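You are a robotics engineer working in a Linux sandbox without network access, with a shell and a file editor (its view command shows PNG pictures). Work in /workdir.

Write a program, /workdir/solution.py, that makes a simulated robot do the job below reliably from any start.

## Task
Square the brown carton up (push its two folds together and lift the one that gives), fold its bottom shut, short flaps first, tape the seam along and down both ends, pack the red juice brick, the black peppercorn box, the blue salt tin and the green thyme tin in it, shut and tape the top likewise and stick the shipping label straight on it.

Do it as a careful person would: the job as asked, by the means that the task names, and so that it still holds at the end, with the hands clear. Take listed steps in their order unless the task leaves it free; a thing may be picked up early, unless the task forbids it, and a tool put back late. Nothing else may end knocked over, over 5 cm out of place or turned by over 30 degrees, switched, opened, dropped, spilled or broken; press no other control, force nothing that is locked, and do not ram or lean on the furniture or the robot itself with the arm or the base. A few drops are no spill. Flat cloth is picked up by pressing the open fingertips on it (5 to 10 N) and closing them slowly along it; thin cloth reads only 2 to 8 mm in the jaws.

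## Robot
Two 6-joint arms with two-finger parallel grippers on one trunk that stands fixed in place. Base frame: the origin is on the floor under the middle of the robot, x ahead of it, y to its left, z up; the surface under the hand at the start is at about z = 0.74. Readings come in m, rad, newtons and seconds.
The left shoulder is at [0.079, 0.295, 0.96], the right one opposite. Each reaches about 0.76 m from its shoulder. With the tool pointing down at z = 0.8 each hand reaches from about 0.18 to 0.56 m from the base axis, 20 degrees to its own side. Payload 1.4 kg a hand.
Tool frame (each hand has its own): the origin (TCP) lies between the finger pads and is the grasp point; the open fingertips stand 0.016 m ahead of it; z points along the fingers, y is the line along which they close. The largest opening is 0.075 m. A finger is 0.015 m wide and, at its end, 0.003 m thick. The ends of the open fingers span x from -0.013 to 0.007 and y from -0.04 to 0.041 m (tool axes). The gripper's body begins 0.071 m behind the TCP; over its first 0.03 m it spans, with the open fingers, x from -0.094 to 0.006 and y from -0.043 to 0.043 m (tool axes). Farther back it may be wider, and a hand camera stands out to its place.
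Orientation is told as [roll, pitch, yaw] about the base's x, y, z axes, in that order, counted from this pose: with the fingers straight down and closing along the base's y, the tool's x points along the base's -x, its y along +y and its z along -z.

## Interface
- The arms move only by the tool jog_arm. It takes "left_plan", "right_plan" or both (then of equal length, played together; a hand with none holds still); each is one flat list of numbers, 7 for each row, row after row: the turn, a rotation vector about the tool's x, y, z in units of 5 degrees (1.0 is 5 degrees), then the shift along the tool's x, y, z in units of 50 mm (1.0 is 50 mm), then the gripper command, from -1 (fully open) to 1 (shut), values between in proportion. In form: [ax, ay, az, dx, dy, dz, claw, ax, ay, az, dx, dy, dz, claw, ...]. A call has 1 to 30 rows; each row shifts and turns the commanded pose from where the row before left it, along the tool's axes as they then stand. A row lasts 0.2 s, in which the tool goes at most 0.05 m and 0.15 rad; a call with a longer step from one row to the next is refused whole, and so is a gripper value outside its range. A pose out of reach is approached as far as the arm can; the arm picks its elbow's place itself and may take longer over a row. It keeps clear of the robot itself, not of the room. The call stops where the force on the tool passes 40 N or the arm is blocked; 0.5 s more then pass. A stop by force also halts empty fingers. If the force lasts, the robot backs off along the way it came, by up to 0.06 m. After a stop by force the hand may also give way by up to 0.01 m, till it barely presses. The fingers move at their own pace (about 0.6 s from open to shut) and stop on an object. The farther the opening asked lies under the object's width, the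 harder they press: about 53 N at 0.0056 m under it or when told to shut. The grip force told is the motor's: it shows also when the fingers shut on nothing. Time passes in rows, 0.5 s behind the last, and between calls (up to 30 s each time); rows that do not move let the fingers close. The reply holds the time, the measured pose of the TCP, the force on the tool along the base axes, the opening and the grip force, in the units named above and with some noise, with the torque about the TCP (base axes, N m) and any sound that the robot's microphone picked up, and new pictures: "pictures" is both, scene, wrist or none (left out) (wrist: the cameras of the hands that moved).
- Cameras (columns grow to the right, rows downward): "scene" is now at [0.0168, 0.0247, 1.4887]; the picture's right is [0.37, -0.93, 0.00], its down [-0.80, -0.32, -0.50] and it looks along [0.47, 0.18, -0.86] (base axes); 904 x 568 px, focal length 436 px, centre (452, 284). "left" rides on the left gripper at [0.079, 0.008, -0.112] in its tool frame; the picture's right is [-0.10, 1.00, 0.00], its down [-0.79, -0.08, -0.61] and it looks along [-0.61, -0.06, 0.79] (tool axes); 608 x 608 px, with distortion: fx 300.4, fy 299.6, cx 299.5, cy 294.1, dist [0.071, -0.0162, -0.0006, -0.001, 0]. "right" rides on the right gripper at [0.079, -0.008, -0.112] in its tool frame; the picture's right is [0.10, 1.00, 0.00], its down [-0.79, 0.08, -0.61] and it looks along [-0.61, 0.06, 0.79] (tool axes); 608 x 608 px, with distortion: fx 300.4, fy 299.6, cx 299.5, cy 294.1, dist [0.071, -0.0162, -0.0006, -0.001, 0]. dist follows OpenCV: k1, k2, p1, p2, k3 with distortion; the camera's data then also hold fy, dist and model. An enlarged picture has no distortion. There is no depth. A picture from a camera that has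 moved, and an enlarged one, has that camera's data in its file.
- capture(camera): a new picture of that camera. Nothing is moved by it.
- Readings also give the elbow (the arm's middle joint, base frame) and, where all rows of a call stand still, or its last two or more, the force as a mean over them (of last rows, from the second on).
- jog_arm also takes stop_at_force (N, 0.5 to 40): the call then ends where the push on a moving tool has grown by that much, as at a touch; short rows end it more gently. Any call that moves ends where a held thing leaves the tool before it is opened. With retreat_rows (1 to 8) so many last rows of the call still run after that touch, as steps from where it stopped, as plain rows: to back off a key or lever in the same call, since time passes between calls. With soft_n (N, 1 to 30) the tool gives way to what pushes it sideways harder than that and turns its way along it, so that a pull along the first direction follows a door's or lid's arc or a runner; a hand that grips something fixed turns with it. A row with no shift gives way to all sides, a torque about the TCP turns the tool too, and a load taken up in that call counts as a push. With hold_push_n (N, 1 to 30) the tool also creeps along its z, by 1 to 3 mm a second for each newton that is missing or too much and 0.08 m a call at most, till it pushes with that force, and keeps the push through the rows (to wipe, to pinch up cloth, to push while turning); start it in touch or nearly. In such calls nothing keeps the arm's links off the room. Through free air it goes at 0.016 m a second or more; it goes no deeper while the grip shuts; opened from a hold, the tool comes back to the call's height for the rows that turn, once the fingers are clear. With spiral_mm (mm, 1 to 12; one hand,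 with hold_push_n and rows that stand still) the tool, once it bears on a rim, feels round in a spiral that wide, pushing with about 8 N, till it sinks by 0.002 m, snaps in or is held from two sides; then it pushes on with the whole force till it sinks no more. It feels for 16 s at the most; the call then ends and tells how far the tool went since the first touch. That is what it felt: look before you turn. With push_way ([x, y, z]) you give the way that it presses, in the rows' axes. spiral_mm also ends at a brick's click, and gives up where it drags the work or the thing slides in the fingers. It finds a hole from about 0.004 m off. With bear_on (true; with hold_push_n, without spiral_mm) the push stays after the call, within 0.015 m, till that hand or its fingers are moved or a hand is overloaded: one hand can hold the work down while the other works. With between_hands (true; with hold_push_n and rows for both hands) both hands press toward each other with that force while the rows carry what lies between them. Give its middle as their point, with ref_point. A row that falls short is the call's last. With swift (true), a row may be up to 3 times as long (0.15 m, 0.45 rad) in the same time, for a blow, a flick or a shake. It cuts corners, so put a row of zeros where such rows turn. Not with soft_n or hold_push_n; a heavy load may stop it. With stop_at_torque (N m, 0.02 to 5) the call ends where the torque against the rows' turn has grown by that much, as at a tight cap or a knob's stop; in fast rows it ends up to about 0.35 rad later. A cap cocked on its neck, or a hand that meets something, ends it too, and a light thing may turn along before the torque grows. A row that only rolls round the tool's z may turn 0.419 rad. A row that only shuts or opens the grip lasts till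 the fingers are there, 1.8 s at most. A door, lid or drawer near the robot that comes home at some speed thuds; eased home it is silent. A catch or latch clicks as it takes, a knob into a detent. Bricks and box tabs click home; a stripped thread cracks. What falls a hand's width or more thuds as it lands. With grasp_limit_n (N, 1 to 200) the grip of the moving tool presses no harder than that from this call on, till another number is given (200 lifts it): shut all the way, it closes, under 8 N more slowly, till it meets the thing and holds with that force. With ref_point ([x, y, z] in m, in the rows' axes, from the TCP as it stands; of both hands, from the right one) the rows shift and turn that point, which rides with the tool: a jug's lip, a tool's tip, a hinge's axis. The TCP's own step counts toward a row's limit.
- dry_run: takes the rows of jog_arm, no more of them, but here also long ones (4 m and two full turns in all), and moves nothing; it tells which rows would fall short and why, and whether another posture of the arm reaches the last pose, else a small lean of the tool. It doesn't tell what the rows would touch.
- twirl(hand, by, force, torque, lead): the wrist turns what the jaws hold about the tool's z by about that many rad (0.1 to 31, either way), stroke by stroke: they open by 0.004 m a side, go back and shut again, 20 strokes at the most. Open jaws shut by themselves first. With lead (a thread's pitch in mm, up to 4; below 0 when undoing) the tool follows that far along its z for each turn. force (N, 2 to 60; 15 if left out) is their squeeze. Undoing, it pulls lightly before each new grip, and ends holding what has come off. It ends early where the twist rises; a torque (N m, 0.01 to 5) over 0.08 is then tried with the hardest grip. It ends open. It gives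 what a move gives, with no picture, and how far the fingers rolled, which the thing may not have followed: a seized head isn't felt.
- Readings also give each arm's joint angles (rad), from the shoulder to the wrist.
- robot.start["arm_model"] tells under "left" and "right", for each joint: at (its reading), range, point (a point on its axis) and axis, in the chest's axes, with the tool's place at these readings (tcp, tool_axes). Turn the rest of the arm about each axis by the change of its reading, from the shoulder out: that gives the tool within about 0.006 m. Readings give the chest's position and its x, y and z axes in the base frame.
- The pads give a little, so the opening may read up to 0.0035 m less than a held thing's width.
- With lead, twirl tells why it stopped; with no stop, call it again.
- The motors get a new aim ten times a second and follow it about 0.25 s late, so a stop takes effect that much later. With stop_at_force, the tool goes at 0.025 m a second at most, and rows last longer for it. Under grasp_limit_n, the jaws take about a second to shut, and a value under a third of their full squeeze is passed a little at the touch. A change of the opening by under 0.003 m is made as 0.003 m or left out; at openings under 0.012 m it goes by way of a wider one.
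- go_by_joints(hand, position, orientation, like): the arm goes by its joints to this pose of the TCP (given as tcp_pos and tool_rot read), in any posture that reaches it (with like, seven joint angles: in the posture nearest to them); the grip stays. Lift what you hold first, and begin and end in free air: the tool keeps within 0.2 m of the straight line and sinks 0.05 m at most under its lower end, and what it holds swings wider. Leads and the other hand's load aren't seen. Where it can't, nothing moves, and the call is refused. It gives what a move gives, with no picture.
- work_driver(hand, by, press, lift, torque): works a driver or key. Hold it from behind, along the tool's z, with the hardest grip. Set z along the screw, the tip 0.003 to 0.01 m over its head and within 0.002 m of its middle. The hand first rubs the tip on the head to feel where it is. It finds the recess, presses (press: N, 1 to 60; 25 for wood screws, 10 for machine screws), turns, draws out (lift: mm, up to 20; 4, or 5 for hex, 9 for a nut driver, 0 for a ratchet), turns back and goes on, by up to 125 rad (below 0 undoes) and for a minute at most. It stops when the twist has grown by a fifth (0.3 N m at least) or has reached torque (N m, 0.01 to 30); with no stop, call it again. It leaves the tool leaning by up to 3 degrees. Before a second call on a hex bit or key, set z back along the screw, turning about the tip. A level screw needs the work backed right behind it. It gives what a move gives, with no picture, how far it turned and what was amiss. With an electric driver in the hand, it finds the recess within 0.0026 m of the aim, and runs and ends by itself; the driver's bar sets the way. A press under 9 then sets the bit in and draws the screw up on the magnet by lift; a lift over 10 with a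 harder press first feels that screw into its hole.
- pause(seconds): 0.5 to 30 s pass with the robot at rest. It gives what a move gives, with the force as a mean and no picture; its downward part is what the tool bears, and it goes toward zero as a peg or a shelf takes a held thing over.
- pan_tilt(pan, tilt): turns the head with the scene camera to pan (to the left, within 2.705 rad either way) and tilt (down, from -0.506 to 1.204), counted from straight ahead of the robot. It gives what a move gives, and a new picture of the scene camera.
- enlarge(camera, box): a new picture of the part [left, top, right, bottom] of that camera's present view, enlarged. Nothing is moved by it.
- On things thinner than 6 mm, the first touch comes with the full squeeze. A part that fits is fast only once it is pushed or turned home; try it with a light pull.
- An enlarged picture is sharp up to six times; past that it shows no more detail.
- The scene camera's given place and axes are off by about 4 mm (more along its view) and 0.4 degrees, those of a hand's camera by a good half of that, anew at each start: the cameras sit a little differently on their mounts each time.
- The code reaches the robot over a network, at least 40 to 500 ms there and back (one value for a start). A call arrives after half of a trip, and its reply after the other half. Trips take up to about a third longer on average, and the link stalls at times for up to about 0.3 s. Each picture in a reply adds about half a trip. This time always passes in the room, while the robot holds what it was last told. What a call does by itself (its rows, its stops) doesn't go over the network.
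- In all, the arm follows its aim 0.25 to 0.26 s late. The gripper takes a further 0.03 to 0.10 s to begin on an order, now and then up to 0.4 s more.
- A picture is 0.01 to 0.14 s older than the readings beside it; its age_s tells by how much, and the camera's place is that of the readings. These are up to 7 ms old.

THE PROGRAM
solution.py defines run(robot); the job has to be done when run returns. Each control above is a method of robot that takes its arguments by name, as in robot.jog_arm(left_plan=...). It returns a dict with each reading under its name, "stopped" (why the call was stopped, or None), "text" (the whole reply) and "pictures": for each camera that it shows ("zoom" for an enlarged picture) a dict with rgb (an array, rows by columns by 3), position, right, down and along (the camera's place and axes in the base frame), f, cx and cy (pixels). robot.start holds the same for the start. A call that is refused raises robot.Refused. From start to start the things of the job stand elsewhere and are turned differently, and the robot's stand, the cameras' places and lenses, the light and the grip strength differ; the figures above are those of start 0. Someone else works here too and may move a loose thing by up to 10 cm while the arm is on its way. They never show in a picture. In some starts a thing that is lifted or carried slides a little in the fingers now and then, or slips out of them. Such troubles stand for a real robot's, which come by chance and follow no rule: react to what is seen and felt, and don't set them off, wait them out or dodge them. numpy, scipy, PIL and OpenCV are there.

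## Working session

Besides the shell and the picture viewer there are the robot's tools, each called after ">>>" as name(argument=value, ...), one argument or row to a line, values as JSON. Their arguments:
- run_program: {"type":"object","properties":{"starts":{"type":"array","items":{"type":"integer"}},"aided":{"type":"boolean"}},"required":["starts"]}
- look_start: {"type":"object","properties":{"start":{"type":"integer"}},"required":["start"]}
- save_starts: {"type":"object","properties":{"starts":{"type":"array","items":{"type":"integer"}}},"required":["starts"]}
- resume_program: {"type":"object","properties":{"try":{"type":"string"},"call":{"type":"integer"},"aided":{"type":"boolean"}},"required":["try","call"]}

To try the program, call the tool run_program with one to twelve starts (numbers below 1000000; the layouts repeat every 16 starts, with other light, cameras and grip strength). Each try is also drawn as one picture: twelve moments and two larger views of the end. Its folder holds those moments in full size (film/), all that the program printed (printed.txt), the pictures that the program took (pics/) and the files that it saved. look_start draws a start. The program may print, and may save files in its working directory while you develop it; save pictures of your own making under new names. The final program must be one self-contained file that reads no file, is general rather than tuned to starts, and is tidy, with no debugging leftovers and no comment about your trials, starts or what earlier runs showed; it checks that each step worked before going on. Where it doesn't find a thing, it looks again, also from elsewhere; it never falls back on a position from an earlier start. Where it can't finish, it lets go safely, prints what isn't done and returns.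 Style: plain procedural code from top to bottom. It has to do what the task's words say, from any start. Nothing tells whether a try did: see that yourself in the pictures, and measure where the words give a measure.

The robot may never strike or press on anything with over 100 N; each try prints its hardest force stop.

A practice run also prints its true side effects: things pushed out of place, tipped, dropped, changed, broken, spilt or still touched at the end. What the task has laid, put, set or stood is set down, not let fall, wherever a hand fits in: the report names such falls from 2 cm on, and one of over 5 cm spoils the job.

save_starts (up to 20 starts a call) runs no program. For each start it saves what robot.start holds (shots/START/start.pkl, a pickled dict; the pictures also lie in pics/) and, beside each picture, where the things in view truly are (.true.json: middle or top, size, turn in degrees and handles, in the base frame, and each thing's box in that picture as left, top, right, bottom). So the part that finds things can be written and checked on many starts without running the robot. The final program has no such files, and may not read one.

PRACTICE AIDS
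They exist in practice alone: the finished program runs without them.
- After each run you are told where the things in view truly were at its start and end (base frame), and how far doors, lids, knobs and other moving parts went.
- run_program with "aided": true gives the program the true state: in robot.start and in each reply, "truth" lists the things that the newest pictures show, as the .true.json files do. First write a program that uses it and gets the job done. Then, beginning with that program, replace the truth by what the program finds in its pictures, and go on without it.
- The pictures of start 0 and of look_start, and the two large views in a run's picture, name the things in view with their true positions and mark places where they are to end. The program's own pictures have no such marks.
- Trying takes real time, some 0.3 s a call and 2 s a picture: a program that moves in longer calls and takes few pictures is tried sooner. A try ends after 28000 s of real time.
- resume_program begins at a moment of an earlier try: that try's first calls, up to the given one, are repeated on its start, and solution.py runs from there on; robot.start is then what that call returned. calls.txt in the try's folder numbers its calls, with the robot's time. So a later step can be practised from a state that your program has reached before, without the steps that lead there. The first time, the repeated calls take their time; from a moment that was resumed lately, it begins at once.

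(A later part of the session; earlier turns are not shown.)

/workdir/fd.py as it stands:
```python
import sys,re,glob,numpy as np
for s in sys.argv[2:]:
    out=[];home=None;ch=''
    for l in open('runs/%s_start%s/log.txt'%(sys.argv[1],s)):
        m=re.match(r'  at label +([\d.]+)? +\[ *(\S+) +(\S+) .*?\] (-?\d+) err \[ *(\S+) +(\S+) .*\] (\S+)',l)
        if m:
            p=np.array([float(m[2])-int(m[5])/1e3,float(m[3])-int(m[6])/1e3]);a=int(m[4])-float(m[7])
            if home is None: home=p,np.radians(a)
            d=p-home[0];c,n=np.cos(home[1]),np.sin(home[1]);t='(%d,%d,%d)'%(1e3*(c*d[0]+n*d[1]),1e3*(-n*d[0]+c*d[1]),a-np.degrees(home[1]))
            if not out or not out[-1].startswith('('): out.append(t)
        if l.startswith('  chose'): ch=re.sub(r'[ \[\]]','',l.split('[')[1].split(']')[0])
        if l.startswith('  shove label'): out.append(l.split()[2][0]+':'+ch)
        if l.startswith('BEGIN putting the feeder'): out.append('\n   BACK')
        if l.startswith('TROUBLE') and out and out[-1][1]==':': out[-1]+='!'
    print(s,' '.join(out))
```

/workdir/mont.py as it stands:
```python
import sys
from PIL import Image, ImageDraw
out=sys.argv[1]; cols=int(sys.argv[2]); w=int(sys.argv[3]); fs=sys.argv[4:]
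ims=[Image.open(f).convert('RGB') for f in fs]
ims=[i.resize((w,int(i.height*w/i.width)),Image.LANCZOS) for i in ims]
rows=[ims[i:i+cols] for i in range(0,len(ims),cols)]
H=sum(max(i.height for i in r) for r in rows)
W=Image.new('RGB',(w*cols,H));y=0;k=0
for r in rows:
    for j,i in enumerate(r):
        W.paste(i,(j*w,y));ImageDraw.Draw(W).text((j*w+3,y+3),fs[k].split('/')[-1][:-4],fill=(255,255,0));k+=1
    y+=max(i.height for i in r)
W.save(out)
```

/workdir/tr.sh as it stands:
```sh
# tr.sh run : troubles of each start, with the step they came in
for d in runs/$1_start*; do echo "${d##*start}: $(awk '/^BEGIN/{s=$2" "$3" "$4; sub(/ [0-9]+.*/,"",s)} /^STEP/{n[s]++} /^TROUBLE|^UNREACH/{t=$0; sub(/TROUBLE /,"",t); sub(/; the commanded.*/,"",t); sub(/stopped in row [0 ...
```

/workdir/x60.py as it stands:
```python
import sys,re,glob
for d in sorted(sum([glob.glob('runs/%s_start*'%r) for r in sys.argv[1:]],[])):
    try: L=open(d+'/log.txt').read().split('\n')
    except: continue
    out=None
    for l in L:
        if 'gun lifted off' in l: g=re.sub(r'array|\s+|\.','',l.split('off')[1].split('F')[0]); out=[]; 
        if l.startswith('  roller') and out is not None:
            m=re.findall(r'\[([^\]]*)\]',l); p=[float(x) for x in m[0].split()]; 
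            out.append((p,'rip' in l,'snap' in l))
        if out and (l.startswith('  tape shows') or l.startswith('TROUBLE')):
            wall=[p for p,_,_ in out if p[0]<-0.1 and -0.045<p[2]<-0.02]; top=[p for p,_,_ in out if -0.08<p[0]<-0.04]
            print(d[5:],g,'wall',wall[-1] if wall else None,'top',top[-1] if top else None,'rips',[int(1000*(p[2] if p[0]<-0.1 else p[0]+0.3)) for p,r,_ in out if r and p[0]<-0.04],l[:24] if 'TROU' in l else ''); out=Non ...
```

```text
truly, parts that move: brown carton back wall turns from 90 (shut) to 0 (open) degrees: 178 at the start, 45 to 178 on the way, 92.6 at the end; brown carton left wall turns from 90 (shut) to 0 (open) degrees: 2 at the start, 2 to 135 on the way, 87.4 at the end; brown carton back bottom flap turns from 90 (shut) to 0 (open) degrees: 0 at the start, -88.2 to 90.3 on the way, 90 at the end; brown carton front bottom flap turns from 90 (shut) to 0 (open) degrees: 0 at the start, -2.1 to 90.3 on the way, 90 at the end; brown carton back top flap turns from 90 (shut) to 0 (open) degrees: 0 at the start, -1.3 to 90.3 on the way, 90.2 at the end; brown carton left bottom flap turns from 90 (shut) to 0 (open) degrees: 0 at the start, 0 to 98.3 on the way, 89.7 at the end; brown carton front top flap turns from 90 (shut) to 0 (open) degrees: 0 at the start, -90 to 90.3 on the way, 90.2 at the end; brown carton left top flap turns from 90 (shut) to 0 (open) degrees: 0 at the start, -113.6 to 104.5 on the way, 89.9 at the end

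start 280: the program ran to its end; ended at 1659 s after 876 calls; force stops 0; side effects: none; picture: runs/122_start280/film.png
truly, at the start (base frame, m): brown carton middle [0.251, -0.18, 0.742], turned -135.0 degrees; red juice brick middle [0.415, -0.086, 0.758], turned 83.0 degrees; brown carton inside top [0.218, -0.147, 0.818], turned -135.0 degrees; black peppercorn box middle [0.42, 0.15, 0.755], turned -49.0 degrees; blue salt tin middle [0.529, -0.017, 0.76], turned 35.0 degrees; green thyme tin middle [0.366, -0.004, 0.759], turned -91.0 degrees; shipping label middle [0.495, -0.141, 0.815], turned -135.0 degrees; brown carton left top flap middle [0.334, -0.221, 0.748], turned to 0.0 degrees (shut 90.0, open 0.0); brown carton front top flap middle [0.316, -0.245, 0.742], turned to 0.0 degrees (shut 90.0, open 0.0); brown carton back top flap middle [0.21, -0.351, 0.751], turned to 0.0 degrees (shut 90.0, open 0.0); brown carton left bottom flap middle [0.21, -0.097, 0.748], turned to 0.0 degrees (shut 90.0, open 0.0); brown carton left wall middle [0.272, -0.159, 0.748], turned to 2.0 degrees (shut 90.0, open 0.0); brown carton back wall middle [0.145, -0.286, 0.751], turned to 178.0 degrees (shut 90.0, open 0.0); brown carton front bottom flap middle [0.186, -0.116, 0.742], turned to 0.0 degrees (shut 90.0, open 0.0); brown carton back bottom flap middle [0.08, -0.222, 0.751], turned to 0.0 degrees (shut 90.0, open 0.0); label feeder middle [0.513, -0.16, 0.777], turned -135.0 degrees
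truly, at the end (base frame, m): brown carton middle [0.359, -0.073, 0.869], turned -37.0 degrees; red juice brick middle [0.184, -0.71, 0.758], turned -107.0 degrees; brown carton inside top [0.406, -0.012, 0.916], turned -37.0 degrees; black peppercorn box middle [0.401, -0.397, 0.755], turned -166.0 degrees; blue salt tin middle [0.289, -0.779, 0.76], turned -9.0 degrees; green thyme tin middle [0.184, -0.565, 0.759], turned -159.0 degrees; shipping label middle [0.283, -0.486, 0.815], turned -124.0 degrees; label feeder middle [0.305, -0.501, 0.777], turned -124.0 degrees; leaflet middle [0.471, -0.567, 0.873], turned -134.0 degrees; brown carton front bottom flap middle [0.382, -0.042, 0.922], turned to 90.3 degrees (shut 90.0, open 0.0); brown carton right bottom flap middle [0.461, -0.053, 0.918], turned to 90.0 degrees (shut 90.0, open 0.0)
truly, parts that move: brown carton left top flap turns from 90 (shut) to 0 (open) degrees: 0 at the start, -1.3 to 0 on the way, -1.1 at the end; brown carton front top flap turns from 90 (shut) to 0 (open) degrees: 0 at the start, -1.1 to 3.1 on the way, 0.8 at the end; brown carton back top flap turns from 90 (shut) to 0 (open) degrees: 0 at the start, -0.8 to 2.7 on the way, 0.3 at the end; brown carton left bottom flap turns from 90 (shut) to 0 (open) degrees: 0 at the start, -15.3 to 96.2 on the way, 90 at the end; brown carton left wall turns from 90 (shut) to 0 (open) degrees: 2 at the start, 2 to 135 on the way, 89.5 at the end; brown carton back wall turns from 90 (shut) to 0 (open) degrees: 178 at the start, 45 to 178 on the way, 90.5 at the end; brown carton front bottom flap turns from 90 (shut) to 0 (open) degrees: 0 at the start, -4.4 to 90.3 on the way, 90.3 at the end; brown carton back bottom flap turns from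 90 (shut) to 0 (open) degrees: 0 at the start, -88.7 to 90.3 on the way, 90.2 at the end
Stopped, as no free way for the left hand. Not done: taping the bottom, turning the carton over, packing, folding the top, taping the top, putting the gun back, putting the feeder back, sticking the label on.

start 281: the program ran to its end; ended at 2205 s after 1314 calls; force stops 0; side effects: none; picture: runs/122_start281/film.png
truly, at the start (base frame, m): brown carton middle [0.251, -0.18, 0.742], turned -135.0 degrees; red juice brick middle [0.53, 0.056, 0.758], turned -106.0 degrees; brown carton inside top [0.218, -0.147, 0.818], turned -135.0 degrees; black peppercorn box middle [0.285, 0.013, 0.755], turned 167.0 degrees; blue salt tin middle [0.408, 0.167, 0.76], turned 38.0 degrees; green thyme tin middle [0.431, -0.234, 0.759], turned 127.0 degrees; shipping label middle [0.495, -0.142, 0.815], turned -135.0 degrees; brown carton left top flap middle [0.334, -0.221, 0.748], turned to 0.0 degrees (shut 90.0, open 0.0); brown carton front top flap middle [0.316, -0.245, 0.742], turned to 0.0 degrees (shut 90.0, open 0.0); brown carton left bottom flap middle [0.21, -0.097, 0.748], turned to 0.0 degrees (shut 90.0, open 0.0); brown carton left wall middle [0.272, -0.159, 0.748], turned to 2.0 degrees (shut 90.0, open 0.0); brown carton front bottom flap middle [0.186, -0.116, 0.742], turned to 0.0 degrees (shut 90.0, open 0.0); brown carton back top flap middle [0.21, -0.351, 0.751], turned to 0.0 degrees (shut 90.0, open 0.0); brown carton back wall middle [0.145, -0.286, 0.751], turned to 178.0 degrees (shut 90.0, open 0.0); label feeder middle [0.513, -0.16, 0.777], turned -135.0 degrees; brown carton back bottom flap middle [0.08, -0.222, 0.751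], turned to 0.0 degrees (shut 90.0, open 0.0)
truly, at the end (base frame, m): brown carton middle [0.462, 0.111, 0.795], turned -21.0 degrees; black peppercorn box middle [0.377, 0.023, 0.762], turned 161.0 degrees; green thyme tin middle [0.445, -0.002, 0.765], turned 134.0 degrees; shipping label middle [0.458, 0.07, 0.85], turned -107.0 degrees; leaflet middle [0.456, -0.531, 0.873], turned -135.0 degrees
truly, parts that move: brown carton left top flap turns from 90 (shut) to 0 (open) degrees: 0 at the start, -110.4 to 101.4 on the way, 89.9 at the end; brown carton front top flap turns from 90 (shut) to 0 (open) degrees: 0 at the start, -93.2 to 90.3 on the way, 90.2 at the end; brown carton left bottom flap turns from 90 (shut) to 0 (open) degrees: 0 at the start, 0 to 101.8 on the way, 89.7 at the end; brown carton left wall turns from 90 (shut) to 0 (open) degrees: 2 at the start, 2 to 135 on the way, 89.8 at the end; brown carton front bottom flap turns from 90 (shut) to 0 (open) degrees: 0 at the start, -2.8 to 90.3 on the way, 90 at the end; brown carton back top flap turns from 90 (shut) to 0 (open) degrees: 0 at the start, -1.3 to 90.3 on the way, 90.2 at the end; brown carton back wall turns from 90 (shut) to 0 (open) degrees: 178 at the start, 45 to 178 on the way, 90.2 at the end; brown carton back bottom flap turns from 90 (shut) to 0 (open) degrees: 0 at the start, -88.5 to 90.3 on the way, 90 at the end

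start 241: the program ran to its end; ended at 1532 s after 921 calls; force stops 0; side effects: none; picture: runs/122_start241/film.png
truly, at the start (base frame, m): brown carton middle [0.413, 0.04, 0.742], turned -105.0 degrees; red juice brick middle [0.348, 0.387, 0.758], turned 56.0 degrees; brown carton inside top [0.368, 0.053, 0.818], turned -105.0 degrees; black peppercorn box middle [0.453, 0.229, 0.755], turned -18.0 degrees; blue salt tin middle [0.536, 0.399, 0.76], turned -25.0 degrees; green thyme tin middle [0.343, 0.261, 0.759], turned 39.0 degrees; shipping label middle [0.557, 0.246, 0.815], turned -96.0 degrees; brown carton back bottom flap middle [0.286, -0.081, 0.751], turned to 0.0 degrees (shut 90.0, open 0.0); brown carton front bottom flap middle [0.325, 0.064, 0.742], turned to 0.0 degrees (shut 90.0, open 0.0); brown carton left bottom flap middle [0.337, 0.092, 0.748], turned to 0.0 degrees (shut 90.0, open 0.0); brown carton back wall middle [0.375, -0.104, 0.751], turned to 178.0 degrees (shut 90.0, open 0.0); brown carton left wall middle [0.421, 0.07, 0.748], turned to 2.0 degrees (shut 90.0, open 0.0); brown carton back top flap middle [0.463, -0.128, 0.751], turned to 0.0 degrees (shut 90.0, open 0.0); brown carton front top flap middle [0.502, 0.017, 0.742], turned to 0.0 degrees (shut 90.0, open 0.0); brown carton left top flap middle [0.506, 0.047, 0.748], turned to 0.0 degrees (shut 90.0, open 0.0); label feeder middle [0.583, 0.244, 0.777], turned -96.0 degrees
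truly, at the end (base frame, m): brown carton middle [0.483, 0.025, 0.795], turned -33.0 degrees; black peppercorn box middle [0.373, -0.037, 0.762], turned -33.0 degrees; green thyme tin middle [0.443, -0.082, 0.765], turned 14.0 degrees; shipping label middle [0.468, -0.023, 0.85], turned -123.0 degrees; red tape gun middle [0.414, -0.326, 0.769], turned 10.0 degrees; purple shallot pot middle [0.3, -0.52, 0.76], turned 90.0 degrees; blue thyme pot middle [0.375, -0.52, 0.76], turned 90.0 degrees; black vinegar pot middle [0.45, -0.52, 0.76], turned 90.0 degrees
truly, parts that move: brown carton back bottom flap turns from 90 (shut) to 0 (open) degrees: 0 at the start, -88.1 to 90.3 on the way, 90 at the end; brown carton front bottom flap turns from 90 (shut) to 0 (open) degrees: 0 at the start, -2.4 to 90.3 on the way, 90 at the end; brown carton left bottom flap turns from 90 (shut) to 0 (open) degrees: 0 at the start, -0.4 to 98 on the way, 89.7 at the end; brown carton back wall turns from 90 (shut) to 0 (open) degrees: 178 at the start, 45 to 178 on the way, 90.3 at the end; brown carton left wall turns from 90 (shut) to 0 (open) degrees: 2 at the start, 2 to 135 on the way, 89.7 at the end; brown carton back top flap turns from 90 (shut) to 0 (open) degrees: 0 at the start, -1.9 to 90.3 on the way, 90.2 at the end; brown carton front top flap turns from 90 (shut) to 0 (open) degrees: 0 at the start, -93 to 90.3 on the way, 90.2 at the end; brown carton left top flap turns from 90 (shut) to 0 (open) degrees: 0 at the start, -110.6 to 108.2 on the way, 89.9 at the end

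start 244: the program ran to its end; ended at 1388 s after 888 calls; force stops 0; side effects: none; picture: runs/122_start244/film.png
truly, at the start (base frame, m): brown carton middle [0.459, 0.058, 0.742], turned -111.0 degrees; red juice brick middle [0.337, 0.388, 0.758], turned 155.0 degrees; brown carton inside top [0.415, 0.075, 0.818], turned -111.0 degrees; black peppercorn box middle [0.408, 0.307, 0.755], turned 179.0 degrees; blue salt tin middle [0.515, 0.23, 0.76], turned -92.0 degrees; green thyme tin middle [0.543, 0.374, 0.759], turned 81.0 degrees; shipping label middle [0.619, 0.225, 0.815], turned -108.0 degrees; brown carton back bottom flap middle [0.32, -0.049, 0.751], turned to 0.0 degrees (shut 90.0, open 0.0); brown carton right bottom flap middle [0.313, -0.078, 0.744], turned to -0.0 degrees (shut 90.0, open 0.0); brown carton back wall middle [0.406, -0.082, 0.751], turned to 178.0 degrees (shut 90.0, open 0.0); brown carton left bottom flap middle [0.389, 0.118, 0.748], turned to 0.0 degrees (shut 90.0, open 0.0); brown carton front bottom flap middle [0.374, 0.091, 0.742], turned to 0.0 degrees (shut 90.0, open 0.0); brown carton back top flap middle [0.491, -0.114, 0.751], turned to 0.0 degrees (shut 90.0, open 0.0); brown carton left wall middle [0.47, 0.086, 0.748], turned to 2.0 degrees (shut 90.0, open 0.0); brown carton front top flap middle [0.545, 0.026, 0.742], turned to 0.0 degrees (shut 90.0, open 0.0); brown carton left top flap middle [0.552, 0.055, 0.748], turned to 0.0 degrees (shut 90.0, open 0.0)
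truly, at the end (base frame, m): brown carton middle [0.411, -0.087, 0.795], turned 147.0 degrees; black peppercorn box middle [0.393, -0.026, 0.762], turned 147.0 degrees; green thyme tin middle [0.466, -0.066, 0.766], turned 49.0 degrees; shipping label middle [0.475, -0.005, 0.85], turned -123.0 degrees; purple shallot pot middle [0.35, -0.52, 0.76], turned 90.0 degrees; blue thyme pot middle [0.425, -0.52, 0.76], turned 90.0 degrees; red tape gun middle [0.476, -0.293, 0.769], turned 13.0 degrees
truly, parts that move: brown carton back bottom flap turns from 90 (shut) to 0 (open) degrees: 0 at the start, -88.2 to 90.3 on the way, 90 at the end; brown carton right bottom flap turns from 90 (shut) to 0 (open) degrees: -0 at the start, -0 to 97 on the way, 89.7 at the end; brown carton back wall turns from 90 (shut) to 0 (open) degrees: 178 at the start, 45 to 178 on the way, 92.6 at the end; brown carton left bottom flap turns from 90 (shut) to 0 (open) degrees: 0 at the start, 0 to 103.7 on the way, 89.7 at the end; brown carton front bottom flap turns from 90 (shut) to 0 (open) degrees: 0 at the start, -2.2 to 90.3 on the way, 90 at the end; brown carton back top flap turns from 90 (shut) to 0 (open) degrees: 0 at the start, -96.3 to 90.3 on the way, 90.2 at the end; brown carton left wall turns from 90 (shut) to 0 (open) degrees: 2 at the start, 2 to 135 on the way, 87.4 at the end; brown carton front top flap turns from 90 (shut) to 0 (open) degrees: 0 at the start, -1.3 to 90.3 on the way, 90.2 at the end

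start 246: the program ran to its end; ended at 1772 s after 897 calls; force stops 0; side effects: none; picture: runs/122_start246/film.png
truly, at the start (base frame, m): brown carton middle [0.505, 0.1, 0.742], turned -90.0 degrees; red juice brick middle [0.398, 0.269, 0.758], turned 2.0 degrees; brown carton inside top [0.458, 0.1, 0.818], turned -90.0 degrees; black peppercorn box middle [0.41, 0.37, 0.755], turned 0.0 degrees; blue salt tin middle [0.594, 0.443, 0.76], turned -133.0 degrees; green thyme tin middle [0.488, 0.39, 0.759], turned -179.0 degrees; shipping label middle [0.65, 0.3, 0.815], turned -90.0 degrees; brown carton back bottom flap middle [0.414, -0.05, 0.751], turned to 0.0 degrees (shut 90.0, open 0.0); brown carton front bottom flap middle [0.414, 0.1, 0.742], turned to 0.0 degrees (shut 90.0, open 0.0); brown carton left bottom flap middle [0.418, 0.13, 0.748], turned to 0.0 degrees (shut 90.0, open 0.0); brown carton back wall middle [0.505, -0.05, 0.751], turned to 178.0 degrees (shut 90.0, open 0.0); brown carton left wall middle [0.505, 0.13, 0.748], turned to 2.0 degrees (shut 90.0, open 0.0); brown carton back top flap middle [0.596, -0.05, 0.751], turned to 0.0 degrees (shut 90.0, open 0.0); brown carton front top flap middle [0.596, 0.1, 0.742], turned to 0.0 degrees (shut 90.0, open 0.0); brown carton left top flap middle [0.592, 0.13, 0.748], turned to 0.0 degrees (shut 90.0, open 0.0); red tape gun middle [0.554, -0.281, 0.769], turned 10.0 degrees
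truly, at the end (base frame, m): brown carton middle [0.48, 0.048, 0.795], turned -29.0 degrees; green thyme tin middle [0.462, -0.066, 0.766], turned 152.0 degrees; shipping label middle [0.47, -0.002, 0.85], turned -119.0 degrees; purple shallot pot middle [0.4, -0.47, 0.76], turned 90.0 degrees; blue thyme pot middle [0.475, -0.47, 0.76], turned 90.0 degrees; green chives pot middle [0.4, -0.545, 0.76], turned 90.0 degrees
truly, parts that move: brown carton back bottom flap turns from 90 (shut) to 0 (open) degrees: 0 at the start, -87 to 90.3 on the way, 90 at the end; brown carton front bottom flap turns from 90 (shut) to 0 (open) degrees: 0 at the start, -1.6 to 90.3 on the way, 90 at the end; brown carton left bottom flap turns from 90 (shut) to 0 (open) degrees: 0 at the start, -0.3 to 107.6 on the way, 89.7 at the end; brown carton back wall turns from 90 (shut) to 0 (open) degrees: 178 at the start, 45 to 178 on the way, 92.6 at the end; brown carton left wall turns from 90 (shut) to 0 (open) degrees: 2 at the start, 2 to 135 on the way, 87.4 at the end; brown carton back top flap turns from 90 (shut) to 0 (open) degrees: 0 at the start, -2.9 to 90.3 on the way, 90.2 at the end; brown carton front top flap turns from 90 (shut) to 0 (open) degrees: 0 at the start, -95.6 to 90.3 on the way, 90.2 at the end; brown carton left top flap turns from 90 (shut) to 0 (open) degrees: 0 at the start, -111.7 to 105.1 on the way, 89.9 at the end
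```

```bash
cd /workdir; cp -r src old/src_122; sh tr.sh 122 900; python x60.py 122 | cut -c1-200
```

```text
241: 
242: [making room] 286:the hand does not get down on the black peppercorn b| 313:the hand does not get down on the black peppercorn b| 336:the hand does not get down on the black peppercorn b| 360:the black peppercorn box is not in the hand| 368:the black peppercorn box is not in the hand| 
244: [packing] 937:the red juice brick is not in the hand| 
246: [folding the top] 1105:the hands cannot reach that| 1260:(left hand): the arm was blocked| 
248: [making room] 826:(right hand): the held thing left the tool| [packing] 1842:(right hand): the held thing left the tool| 1939:the black peppercorn box is not in the hand| 
249: [making room] 583:(right hand): the arm was blocked (hand on something| 642:(right hand): the arm was blocked (hand on something| 700:(right hand): the arm was blocked (hand on something| 848:the red juice brick is not in the hand| [squaring the carton] 1169:(right hand): the force on the tool passed its limit| [packing] 1983:the hands cannot reach that| 
258: [making room] 128:the hands cannot reach that| 134:the hands cannot reach that| 140:the hands cannot reach that| 146:the hands cannot reach that| 152:the hands cannot reach that| 158:the hands cannot reach that| 164:the hands cannot reach that| 170:the hands cannot reach that| 176:the hands cannot reach that| 182:the hands cannot reach that| 188:the hands cannot reach that| 194:the hands cannot reach that| 200:the hands cannot reach that| 206:the hands cannot reach that| 212:the hands cannot reach that| 218:the hands cannot reach that| 224:the hands cannot reach that| 230:the hands cannot reach that| 236:the hands cannot reach that| 243:the hands cannot reach that| 247:the label's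 feeder does not slide| 
264: [squaring the carton] 1200:the walls do not give| 1343:the black peppercorn box is not to be seen| 
265: [making room] 558:(right hand): the arm was blocked (hand on something| 
274: [folding the top] 1403:the hands cannot reach that| 1412:the hands cannot reach that| 
280: [taping the bottom] 1449:route [ 0.3  -0.75  1.5   1.25  0.    0.  ] [-0.47  | 1450:no free way for the left hand| 1604:route [ 0.3  -0.75  1.5   1.25  0.    0.  ] [-0.47  | 1605:no free way for the left hand| 1771:route [ 0.3  -0.75  1.5   1.25  0.    0.  ] [-0.46  | 1772:no free way for the left hand| 1929:route [ 0.3  -0.75  1.5   1.25  0.    0.  ] [-0.46  | 1930:no free way for the left hand| 1945:no free way for the left hand| 
281: [making room] 557:(right hand): the arm was blocked (hand on something| 618:(right hand): the arm was blocked (hand on something| [taping the bottom] 1366:the hands cannot reach that| [taping the top] 2203:the hands cannot reach that| 
122_start241 (([-4,-2,1]),0,1) wall [-0.113, 0.001, -0.029] top [-0.044, 0.002, 0.005] rips [-50, -44, -19, 211, 222, 236, 256] 
122_start241 (([-4,-1,1]),0,1) wall [-0.112, -0.0, -0.025] top [-0.041, -0.002, 0.005] rips [-51, -44, -18, 214, 226, 239, 259] 
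122_start244 (([-2,3,-1]),0,1) wall [-0.108, 0.001, -0.025] top [-0.049, 0.0, 0.008] rips [-51, -38, -17, 214, 229, 243] 
122_start244 (([-1,3,0]),0,1) wall [-0.11, -0.001, -0.022] top [-0.05, 0.0, 0.007] rips [-52, -38, -15, 213, 228, 244, 251] 
122_start246 (([-3,-1,1]),-1,1) wall [-0.11, 0.001, -0.026] top [-0.041, -0.0, 0.008] rips [-51, -40, -17, 213, 224, 250, 259] 
122_start246 (([-3,-3,2]),-1,1) wall [-0.112, -0.0, -0.024] top [-0.052, -0.0, 0.007] rips [-51, -38, -17, 212, 225, 239] 
122_start248 (([0,1,1]),0,1) wall [-0.11, 0.0, -0.026] top [-0.051, -0.0, 0.007] rips [-51, -39, -18, 214, 227, 242] 
122_start248 (([0,1,2]),0,1) wall [-0.109, -0.0, -0.026] top [-0.053, -0.0, 0.007] rips [-51, -38, -19, 211, 221, 247] 
122_start249 (([-1,-1,0]),-1,1) wall [-0.109, 0.0, -0.023] top [-0.051, 0.0, 0.008] rips [-52, -38, -15, 214, 227, 245] 
122_start249 (([1,-0,1]),0,1) wall [-0.109, -0.0, -0.025] top [-0.05, -0.0, 0.007] rips [-52, -37, -18, 213, 224, 252] 
122_start265 (([2,-0,-1]),0,0) wall [-0.109, -0.001, -0.021] top [-0.05, 0.0, 0.005] rips [-52, -43, -21, 216, 246] 
122_start265 (([0,-0,0]),0,0) wall [-0.109, -0.0, -0.024] top [-0.051, -0.001, 0.003] rips [-53, -41, -24, 220, 244] 
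122_start274 (([-2,-2,-2]),0,1) wall [-0.112, 0.002, -0.025] top [-0.053, 0.002, 0.005] rips [-52, -37, -19, 212, 228, 243] 
122_start274 (([-2,-1,-0]),0,1) wall [-0.112, 0.0, -0.023] top [-0.054, 0.006, 0.004] rips [-49, -40, -23, 215, 231, 246] 
122_start280 (([-4,-0,1]),0,0) wall [-0.109, 0.0, -0.026] top [-0.049, -0.0, 0.009] rips [-51, -33, -15, 213, 225, 242] TROUBLE route [ 0.3  -0.
122_start280 (([-2,-0,-1]),-1,0) wall [-0.108, 0.0, -0.025] top [-0.049, 0.001, 0.004] rips [-50, -40, -18, 214, 228, 243] TROUBLE route [ 0.3  -0.
122_start280 (([-3,-1,0]),0,0) wall [-0.108, -0.001, -0.026] top [-0.049, 0.001, 0.004] rips [-51, -35, -18, 214, 227, 240] TROUBLE route [ 0.3  -0.
122_start280 (([-2,-0,0]),0,0) wall [-0.109, -0.001, -0.024] top [-0.052, 0.0, 0.004] rips [-49, -41, -17, 211, 222, 249] TROUBLE route [ 0.3  -0.
122_start281 (([-2,1,-0]),0,0) wall [-0.111, 0.0, -0.021] top [-0.051, -0.0, 0.007] rips [-51, -40, -21, 213, 225, 240] 
122_start281 (([-1,1,1]),0,1) wall [-0.11, -0.001, -0.022] top [-0.052, 0.001, 0.008] rips [-50, -40, -14, 214, 230, 246] 
```

```bash
cd /workdir && grep -v chose runs/122_start242/log.txt | awk '/item black/{f=1} f' | grep -v "search\|   T " | cut -c1-170 | head -70
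```

```text
  item black peppercorn box right [ 0.574 -0.089] [ 0.413 -0.477] (-24, 0.5, 14) 0.25
#213 t=355.9 r p=[ 0.5692 -0.0893  0.8386] F=[ 0.7 -0.4 -0.7] o=0.0660
  at black 1.00 [ 0.575 -0.087  0.755] -54 err [-1  1  0] -0.7
#215 t=357.5 r p=[ 0.5702 -0.0812  0.7915] F=[ 1.2 -0.5 -0.7] o=0.0660
#216 t=358.4 r p=[ 0.575  -0.0796  0.7937] F=[ 0.7 -0.6 -0.6] o=0.0660
#217 t=359.8 r p=[ 0.5775 -0.0799  0.7702] F=[ 1.9 -0.9 -3.3] o=0.0660
#218 t=360.9 r p=[ 0.5787 -0.0802  0.7682] F=[ 2.1 -1.2 -6. ] o=0.0660
#219 t=361.7 r p=[ 0.5789 -0.0803  0.7675] F=[ 1.8 -1.2 -7.1] o=0.0660
TROUBLE the hand does not get down on the black peppercorn box
#220 t=362.6 l p=[0.2671 0.3667 1.1835] F=[-0.   0.2 -0.1] o=0.0749
#221 t=363.8 r p=[ 0.5806 -0.0807  0.7703] F=[-0.   0.1 -0.5] o=0.0749
#222 t=365.2 r p=[ 0.5603 -0.0674  0.8154] F=[-1.6  0.5  2.3] o=0.0749
#223 t=370.1 r p=[ 0.3206 -0.3809  1.1431] F=[ 0.5  0.2 -0.7] o=0.0749
  at black 0.00 [ 0.575 -0.087  0.755] -54 err [-27 -64   0] -2.7
#225 t=373.2 r p=[ 0.4795 -0.0927  1.    ] F=[ 0.5 -0.  -1.5] o=0.0749
#227 t=375.9 r p=[ 0.3184 -0.3799  1.1414] F=[ 0.9  0.3 -0.5] o=0.0749
  at black 0.00 [ 0.575 -0.087  0.755] -54 err [-27 -64   0] -2.7
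  at black 0.00 [ 0.575 -0.087  0.755] -54 err [-27 -64   0] -2.7
STEP carry_item 227 376
  at black 0.65 [ 0.597 -0.027  0.762] -53 err [-5 -4  7] -1.7
  item black peppercorn box left [ 0.597 -0.027] [0.518 0.124] (40, 0.5, 0) 0.4
#229 t=382.6 l p=[ 0.6034 -0.031   0.8512] F=[ 0.  -0.6 -1. ] o=0.0521
  at black 0.48 [ 0.585 -0.013  0.762] -51 err [-17  10   7] -0.5
#231 t=384.5 l p=[ 0.5894 -0.0209  0.7918] F=[-0.7  0.5  2.3] o=0.0521
#232 t=385.6 l p=[ 0.5891 -0.0201  0.8052] F=[-0.9  0.7  2.3] o=0.0521
#233 t=387.2 l p=[ 0.5924 -0.0217  0.7759] F=[ 0.6 -0.7 -1.9] o=0.0521
#234 t=388.0 l p=[ 0.5923 -0.0219  0.7742] F=[ 0.9 -1.1 -3.3] o=0.0521
#235 t=388.9 l p=[ 0.5939 -0.022   0.7733] F=[ 1.  -1.3 -4.2] o=0.0521
TROUBLE the hand does not get down on the black peppercorn box
#236 t=390.0 l p=[ 0.5931 -0.0227  0.7719] F=[-0.4  0.4  0.5] o=0.0640
#237 t=390.9 r p=[ 0.3178 -0.3809  1.1418] F=[ 0.5 -0.  -0.3] o=0.0749
#238 t=392.3 l p=[0.5663 0.0092 0.8069] F=[-1.   0.8  2.5] o=0.0640
#239 t=396.9 l p=[0.2655 0.3638 1.1845] F=[ 1.   1.  -0.8] o=0.0640
  at black 0.64 [ 0.593 -0.021  0.762] -53 err [-12   2   7] -1.5
STEP carry_item 240 397
  at black 0.65 [ 0.594 -0.021  0.762] -53 err [-11   2   7] -1.8
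  item black peppercorn box left [ 0.594 -0.021] [0.518 0.124] (40, 0.5, 0) 0.4
#242 t=403.4 l p=[ 0.6005 -0.0238  0.8503] F=[-0.1 -0.7 -0.9] o=0.0521
  at black 0.46 [ 0.588 -0.013  0.762] -53 err [-17  10   7] -1.8
#244 t=405.2 l p=[ 0.5922 -0.0234  0.803 ] F=[ 0.3 -0.6 -0.3] o=0.0521
#245 t=406.1 l p=[ 0.5948 -0.0216  0.8021] F=[-0.3  0.3  1.1] o=0.0521
#246 t=407.5 l p=[ 0.5956 -0.0221  0.7763] F=[ 0.8 -0.8 -2.1] o=0.0521
#247 t=408.3 l p=[ 0.596  -0.0237  0.7739] F=[ 0.9 -0.9 -3.2] o=0.0518
#248 t=409.2 l p=[ 0.5973 -0.0222  0.7736] F=[ 0.8 -1.  -4.1] o=0.0518
TROUBLE the hand does not get down on the black peppercorn box
#249 t=410.2 l p=[ 0.5965 -0.0222  0.7735] F=[-0.1  0.1  0. ] o=0.0640
#250 t=411.1 r p=[ 0.3189 -0.3818  1.1434] F=[-0.  -0.1  0. ] o=0.0749
#251 t=412.6 l p=[0.57   0.0099 0.8079] F=[-1.3  1.   2.7] o=0.0640
#252 t=416.3 l p=[0.2713 0.3649 1.1822] F=[-1.4 -0.6  0.9] o=0.0640
  at black 0.61 [ 0.594 -0.02   0.762] -52 err [-12   2   7] -2.0
STEP carry_item 253 416
  at black 0.63 [ 0.595 -0.02   0.762] -52 err [-11   2   7] -2.2
  item black peppercorn box left [ 0.595 -0.02 ] [0.518 0.124] (40, 0.5, 0) 0.4
#255 t=422.5 l p=[ 0.6009 -0.0226  0.8504] F=[ 0.2 -0.8 -1.1] o=0.0518
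  at black 0.48 [ 0.588 -0.012  0.762] -52 err [-18  10   7] -2.4
#257 t=424.2 l p=[ 0.5932 -0.0223  0.8   ] F=[-0.9  0.5  0.8] o=0.0518
#258 t=425.1 l p=[ 0.5906 -0.0178  0.7965] F=[-1.2  1.1  2.6] o=0.0518
#259 t=426.5 l p=[ 0.5969 -0.0208  0.7798] F=[ 1.1 -1.1 -2.9] o=0.0518
#260 t=427.6 l p=[ 0.5963 -0.0206  0.7737] F=[ 1.2 -1.5 -4.1] o=0.0518
#261 t=428.4 l p=[ 0.5971 -0.0209  0.7729] F=[ 1.2 -1.8 -4.9] o=0.0518
#262 t=432.5 l p=[ 0.6002 -0.0242  0.774 ] F=[ 0.6 -0.9 -4.2] o=0.0000
TROUBLE the black peppercorn box is not in the hand
#263 t=433.5 l p=[ 0.6024 -0.0243  0.7755] F=[-0.5  0.4  0.1] o=0.0119
#264 t=434.4 r p=[ 0.32   -0.383   1.1451] F=[0.1 0.1 0.1] o=0.0749
#265 t=435.8 l p=[0.576  0.0076 0.8109] F=[-1.   0.8  2.3] o=0.0119
#266 t=439.8 l p=[0.2701 0.3651 1.1873] F=[ 0.2  0.  -0.6] o=0.0119
#267 t=440.7 r p=[ 0.3175 -0.3807  1.1404] F=[ 0.8 -0.2 -0.3] o=0.0749
  at black 0.66 [ 0.607 -0.017  0.762] -58 err [-10   1   7] -0.6
TROUBLE the black peppercorn box is not in the hand
#269 t=442.4 l p=[0.2685 0.3653 1.186 ] F=[ 0.1 -0.1 -0.1] o=0.0241
```

```bash
cd /workdir && ls runs/122_start242/ | grep "fit_2[1-6]" | tr '\n' ' '; python mont.py v/m.png 3 480 runs/122_start242/fit_214_black.jpg runs/122_start242/fit_224_black.jpg runs/122_start242/fit_227_black.jpg runs/122_start242/fit_228_black.jpg runs/122_start242/fit_230_black.jpg runs/122_start242/fit_268_black.jpg
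```

```text
fit_211_green.jpg fit_212_black.jpg fit_214_black.jpg fit_224_black.jpg fit_227_black.jpg fit_228_black.jpg fit_230_black.jpg fit_240_black.jpg fit_241_black.jpg fit_243_black.jpg fit_253_black.jpg fit_254_black.jpg fit_256_black.jpg fit_268_black.jpg 
```

View /workdir/v/m.png

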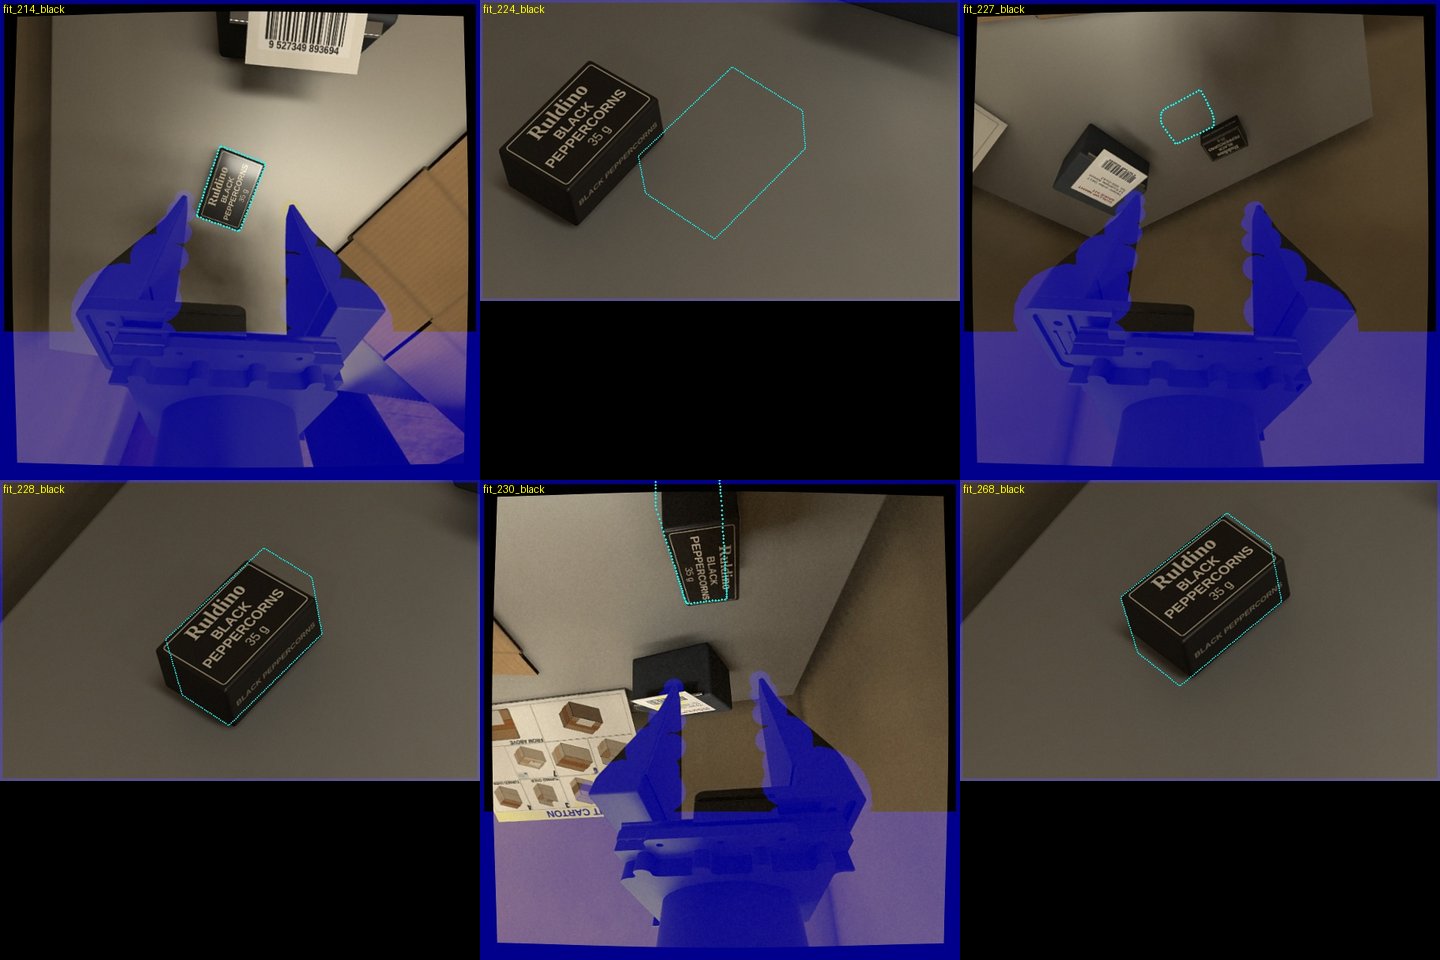

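```bash
cd /workdir && sed -n 62,135p runs/122_start258/log.txt | grep -v "search\|   T " | cut -c1-200; python fd.py 122 242 274 258 | cut -c1-400
```

```text
  at black  [ 0.575 -0.086  0.755] -54 err [-1  3  0] 0.4
MARK s1 95
BEGIN making room 95 142
  chose right [] -1.0216 {'reach': ((-0.22), 0, [-1.6, -0.2, 2.6, 0.5, 0.2, 2.3]), 'self': ((-0.027), 0)}
  chose right [] -0.0032 {'self': ((-0.003), 1)}
  chose right [] 0.0149 {'plate': ((0.015), 1), 'self': ((0.015), 1)}
  chose right [] -0.026 {'plate': ((0.003), 0), 'self': ((-0.026), 1)}
  chose right [] 0.015 {}
  feeder [0.027 0.027 0.   ] opening [ 0.44 -0.13] 8
  chose right [55, 0, 180, 1.35] -0.0004 {'carton': ((-0.0), 4), 'blue salt tin': ((0.0), 2)}
  shove label right [ 0.021 -0.017  0.   ] -0.1
#96 t=160.2 r p=[ 0.55   -0.1583  0.8654] F=[ 1.6 -1.  -1.1] o=0.0601
#97 t=161.6 r p=[ 0.581  -0.1853  0.8118] F=[ 3.5 -1.3 -3.3] o=0.0601
#98 t=162.8 r p=[ 0.5828 -0.1866  0.8109] F=[ 14.5  -4.9 -12.7] o=0.0593
#99 t=163.6 r p=[ 0.5828 -0.1866  0.8111] F=[ 14.7  -4.9 -12.7] o=0.0593
#100 t=166.1 r p=[ 0.5862 -0.1904  0.8139] F=[ 21.7  -9.6 -10.5] o=0.0593
    lag [ 0.024  0.003 -0.023] 0.7 0.02
#101 t=167.1 r p=[ 0.5868 -0.1907  0.8146] F=[ 23.  -10.2 -10. ] o=0.0593
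    lag [ 0.023  0.003 -0.024] 0.82 0.04
#102 t=168.1 r p=[ 0.5875 -0.191   0.8151] F=[ 24.  -10.8  -9.5] o=0.0593
    lag [ 0.022  0.003 -0.024] 0.94 0.05
#103 t=169.1 r p=[ 0.6344 -0.2189  0.8478] F=[10.7 -6.4 -2.6] o=0.0601
    lag [-0.032 -0.004 -0.057] 1.06 0.03
#104 t=170.3 r p=[ 0.6619 -0.2485  0.8639] F=[ 2.  -1.5 -1.2] o=0.0601
    lag [-0.058  0.002 -0.073] 1.06 0.04
#105 t=171.3 r p=[ 0.6709 -0.26    0.8668] F=[ 1.9 -1.1 -1.7] o=0.0601
    lag [-0.059  0.005 -0.076] 1.06 0.07
       l [ 0.043  0.239 -0.752] [-0.  -0.1 -0.2] r [-0.096 -0.005  0.004] [0.1 0.3 2.8]
#106 t=173.8 r p=[ 0.6362 -0.2128  0.8198] F=[-1.   0.8 -3.6] o=0.0601
#107 t=175.5 r p=[ 0.5758 -0.1761  0.8585] F=[-1.2  0.4  1.4] o=0.0601
#108 t=178.1 r p=[ 0.3218 -0.3821  1.1405] F=[-0.3  0.3 -0. ] o=0.0601
  at label 0.53 [ 0.644 -0.231  0.815] -40 err [ 11 -12   0] -0.0
#110 t=180.7 r p=[ 0.5691 -0.3112  0.939 ] F=[ 1.   1.2 -1.3] o=0.0749
#112 t=183.1 r p=[ 0.3214 -0.3781  1.1416] F=[ 0.1 -0.3 -0.7] o=0.0749
  at label 0.55 [ 0.648 -0.231  0.815] -40 err [ 15 -12   0] -0.2
  at label 0.49 [ 0.656 -0.237  0.815] -40 err [ 23 -18   0] -0.3
  chose right [55, 0, 180, 1.35] -0.0004 {'carton': ((-0.0), 4), 'blue salt tin': ((0.0), 2)}
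  shove label right [ 0.022 -0.019  0.   ] -0.1
#113 t=186.7 r p=[ 0.5544 -0.1575  0.8646] F=[ 1.9 -0.8 -1. ] o=0.0601
#114 t=188.2 r p=[ 0.5874 -0.1825  0.8112] F=[ 2.6 -1.  -3. ] o=0.0601
#115 t=189.4 r p=[ 0.5879 -0.1837  0.8073] F=[ 12.8  -4.1 -11.6] o=0.0603
#116 t=190.2 r p=[ 0.5879 -0.1837  0.8078] F=[ 14.   -4.3 -11.9] o=0.0603
#117 t=192.6 r p=[ 0.6146 -0.2044  0.8156] F=[10.3 -6.2 -3.5] o=0.0601
    lag [-0.004  0.001 -0.025] 0.7 0.01
#118 t=193.6 r p=[ 0.6252 -0.2112  0.8179] F=[11.3 -6.4 -4.3] o=0.0601
    lag [-0.002 -0.001 -0.027] 0.7 0.0
#119 t=194.7 r p=[ 0.6537 -0.243   0.8295] F=[ 4.7 -3.1 -0.9] o=0.0601
    lag [-0.03   0.006 -0.039] 0.7 0.03
       l [ 0.046  0.236 -0.756] [ 0.  -0.1 -0.2] r [-0.049 -0.006  0.002] [-2.4  0.5  5.1]
#120 t=196.8 r p=[ 0.6418 -0.2147  0.8192] F=[-1.   1.1 -3.5] o=0.0601
#121 t=198.4 r p=[ 0.5802 -0.1768  0.8553] F=[-1.3  0.5  1.8] o=0.0601
#122 t=201.2 r p=[ 0.3213 -0.3818  1.139 ] F=[-0.9  0.5  0.4] o=0.0601
  at label 1.00 [ 0.67  -0.243  0.815] -41 err [-1 -1  0] -0.2
  chose right [-20, -45, 0, 1.35] -1.0147 {'reach': ((-0.15), 1, [-0.2, 1.5, 0.2, 0.6, 0.4, 0.8]), 'carton': ((-0.001), 2), 'leaflet': ((-0.01), 0)}
TROUBLE the hands cannot reach that
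#124 t=202.6 l p=[0.2731 0.3653 1.1868] F=[-0.1  0.1  0. ] o=0.0749
#125 t=203.9 r p=[ 0.3211 -0.3819  1.1382] F=[-0.1  0.1  0.2] o=0.0720
  at label 1.00 [ 0.67  -0.243  0.815] -41 err [-1 -1  0] -0.2
  chose right [-20, -45, 0, 1.35] -1.0148 {'reach': ((-0.15), 1, [-0.2, 1.5, 0.2, 0.6, 0.4, 0.8]), 'carton': ((-0.001), 2), 'leaflet': ((-0.01), 0)}
TROUBLE the hands cannot reach that
#127 t=205.2 l p=[0.2729 0.3653 1.1866] F=[-0. -0.  0.] o=0.0749
242 (0,0,0) r:55,0,180,1.35 (25,3,-1) r:55,15,180,1 (25,16,-1) r:55,15,180,0.7 (25,16,-1) r:55,15,180,0.7 (25,30,0)
274 (0,0,0) r:55,0,180,1.35 (8,1,-1) r:55,0,180,1.35 (18,2,-1) r:55,15,180,0.7 (18,24,0) 
   BACK (18,24,0)
258 (0,0,0) r:55,0,180,1.35 (5,2,-2) r:55,0,180,1.35 (49,8,-3)
```

```bash
cd /workdir && sed -n 1449p runs/122_start280/log.txt | cut -c1-600; sed -n 1425,1448p runs/122_start280/log.txt | grep -v "search\|   T " | cut -c1-220; grep "move \|==" runs/122_start280/log.txt | cut -c1-200 | tail -12
```

```text
TROUBLE route [ 0.3  -0.75  1.5   1.25  0.    0.  ] [-0.47  0.75  0.9   1.35 -0.36 -1.97] [ 0.053  -0.0033] {'reach': ((0.09), 1, [-0.5, 0.7, 0.9, 1.3, -0.4, -2.0]), 'arm': ((-0.003), 1)} ['tape', 'travel', 'route']
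#639 t=1205.8 r p=[0.3364 0.0513 1.1126] F=[ 0.4  1.8 -5.6] o=0.0220 heard: rip
  roller [0.032 0.001 0.008] [0.03  0.    0.008] 30 [ 0.4 -0.1 -6. ] [-0.3 -1.1 -6.7] L [ 0.363 -0.199  0.291] ['heard: rip']
  track 0.88 [-0.  0.  0.] -0.0
  == tracked front wall err [-2. -1. -1.] K [ 0.402 -0.017  0.868] long axis 144.1 skew 89.4 [[90, 90, 90, 90], [2, -1, -1, 0]]
#641 t=1207.8 r p=[0.3047 0.0694 1.1048] F=[ 3.   3.9 -6.1] o=0.0220 heard: rip
  roller [0.05  0.004 0.007] [0.047 0.    0.008] 36 [ 0.7  0.  -6. ] [-0.8 -1.7 -6.9] L [ 0.364 -0.199  0.291] ['heard: rip']
#642 t=1209.3 r p=[0.2767 0.0928 1.0948] F=[ 2.4  3.9 -4.9] o=0.0220 heard: rip
  roller [ 0.066 -0.001  0.008] [0.064 0.    0.007] 43 [-0.3 -1.5 -6. ] [-0.7 -1.6 -5.8] L [ 0.364 -0.199  0.291] ['heard: rip']
#643 t=1210.9 r p=[0.2495 0.1121 1.0832] F=[ 3.1  4.2 -4.3] o=0.0220 heard: rip
  roller [ 0.083 -0.001  0.008] [0.08  0.    0.008] 49 [-0.5 -1.7 -6. ] [-0.6 -1.3 -5.2] L [ 0.364 -0.199  0.291] ['heard: rip']
#644 t=1212.3 r p=[0.2309 0.1249 1.075 ] F=[ 2.9  4.6 -4. ] o=0.0220 heard: rip
  roller [0.096 0.001 0.008] [0.097 0.    0.008] 52 [-0.9 -2.  -6. ] [-0.3 -1.3 -5.1] L [ 0.364 -0.199  0.291] ['heard: rip']
#645 t=1213.2 r p=[0.2277 0.1279 1.0747] F=[ 2.1  3.9 -3.9] o=0.0220
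  roller [0.1   0.001 0.008] [0.103 0.    0.008] 52 [-0.9 -2.  -6. ] [ 0.3 -0.5 -4.8] L [ 0.364 -0.199  0.291] []
  chose right [] 0.012 {}
  chose left [0.07, 0, 20, 180, 180] 0.015 {}
  chose left [-0.04, -0.036, 20, 120, 0] 0.0005 {'reach': ((0.09), 0, [-0.5, 0.7, 0.9, 1.3, -0.4, -2.0]), 'arm': ((0.001), 0)}
  == tracked front wall err [-1. -1. -1.] K [ 0.403 -0.016  0.868] long axis 143.8 skew 89.4 [[90, 90, 90, 90], [2, -1, -1, 0]]
  == tracked front wall err [-1. -0. -1.] K [ 0.403 -0.016  0.868] long axis 143.7 skew 89.4 [[90, 90, 90, 90], [2, -1, -1, 0]]
  == tracked front wall err [-1. -0. -1.] K [ 0.403 -0.016  0.868] long axis 143.8 skew 89.4 [[90, 90, 90, 90], [2, -1, -1, 0]]
  == measured 0.81 front wall err [-1. -1. -1.] K [ 0.403 -0.016  0.868] long axis 143.8 skew 89.3 [[90, 90, 84, 90], [2, -1, -1, 0]]
  == tracked front wall err [-1. -1. -1.] K [ 0.404 -0.015  0.868] long axis 143.4 skew 89.3 [[90, 90, 90, 90], [2, -1, -1, 0]]
  == tracked front wall err [-1. -0. -1.] K [ 0.404 -0.014  0.868] long axis 143.3 skew 89.3 [[90, 90, 90, 90], [2, -1, -1, 0]]
  == tracked front wall err [-1. -1. -1.] K [ 0.404 -0.015  0.868] long axis 143.4 skew 89.3 [[90, 90, 90, 90], [2, -1, -1, 0]]
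  == measured 0.81 front wall err [-1. -0. -1.] K [ 0.404 -0.014  0.868] long axis 143.4 skew 89.3 [[90, 90, 84, 90], [2, -1, -1, 0]]
  == tracked front wall err [-1. -1. -1.] K [ 0.405 -0.013  0.868] long axis 142.9 skew 89.3 [[90, 90, 90, 90], [2, -1, -1, 0]]
  == tracked front wall err [-1. -1. -1.] K [ 0.405 -0.013  0.868] long axis 142.8 skew 89.3 [[90, 90, 90, 90], [2, -1, -1, 0]]
  == tracked front wall err [-1. -1. -1.] K [ 0.405 -0.013  0.868] long axis 142.9 skew 89.3 [[90, 90, 90, 90], [2, -1, -1, 0]]
  == measured 0.80 front wall err [-0. -0. -1.] K [ 0.406 -0.013  0.868] long axis 143.0 skew 89.3 [[90, 90, 84, 90], [2, -1, -1, 0]]
```

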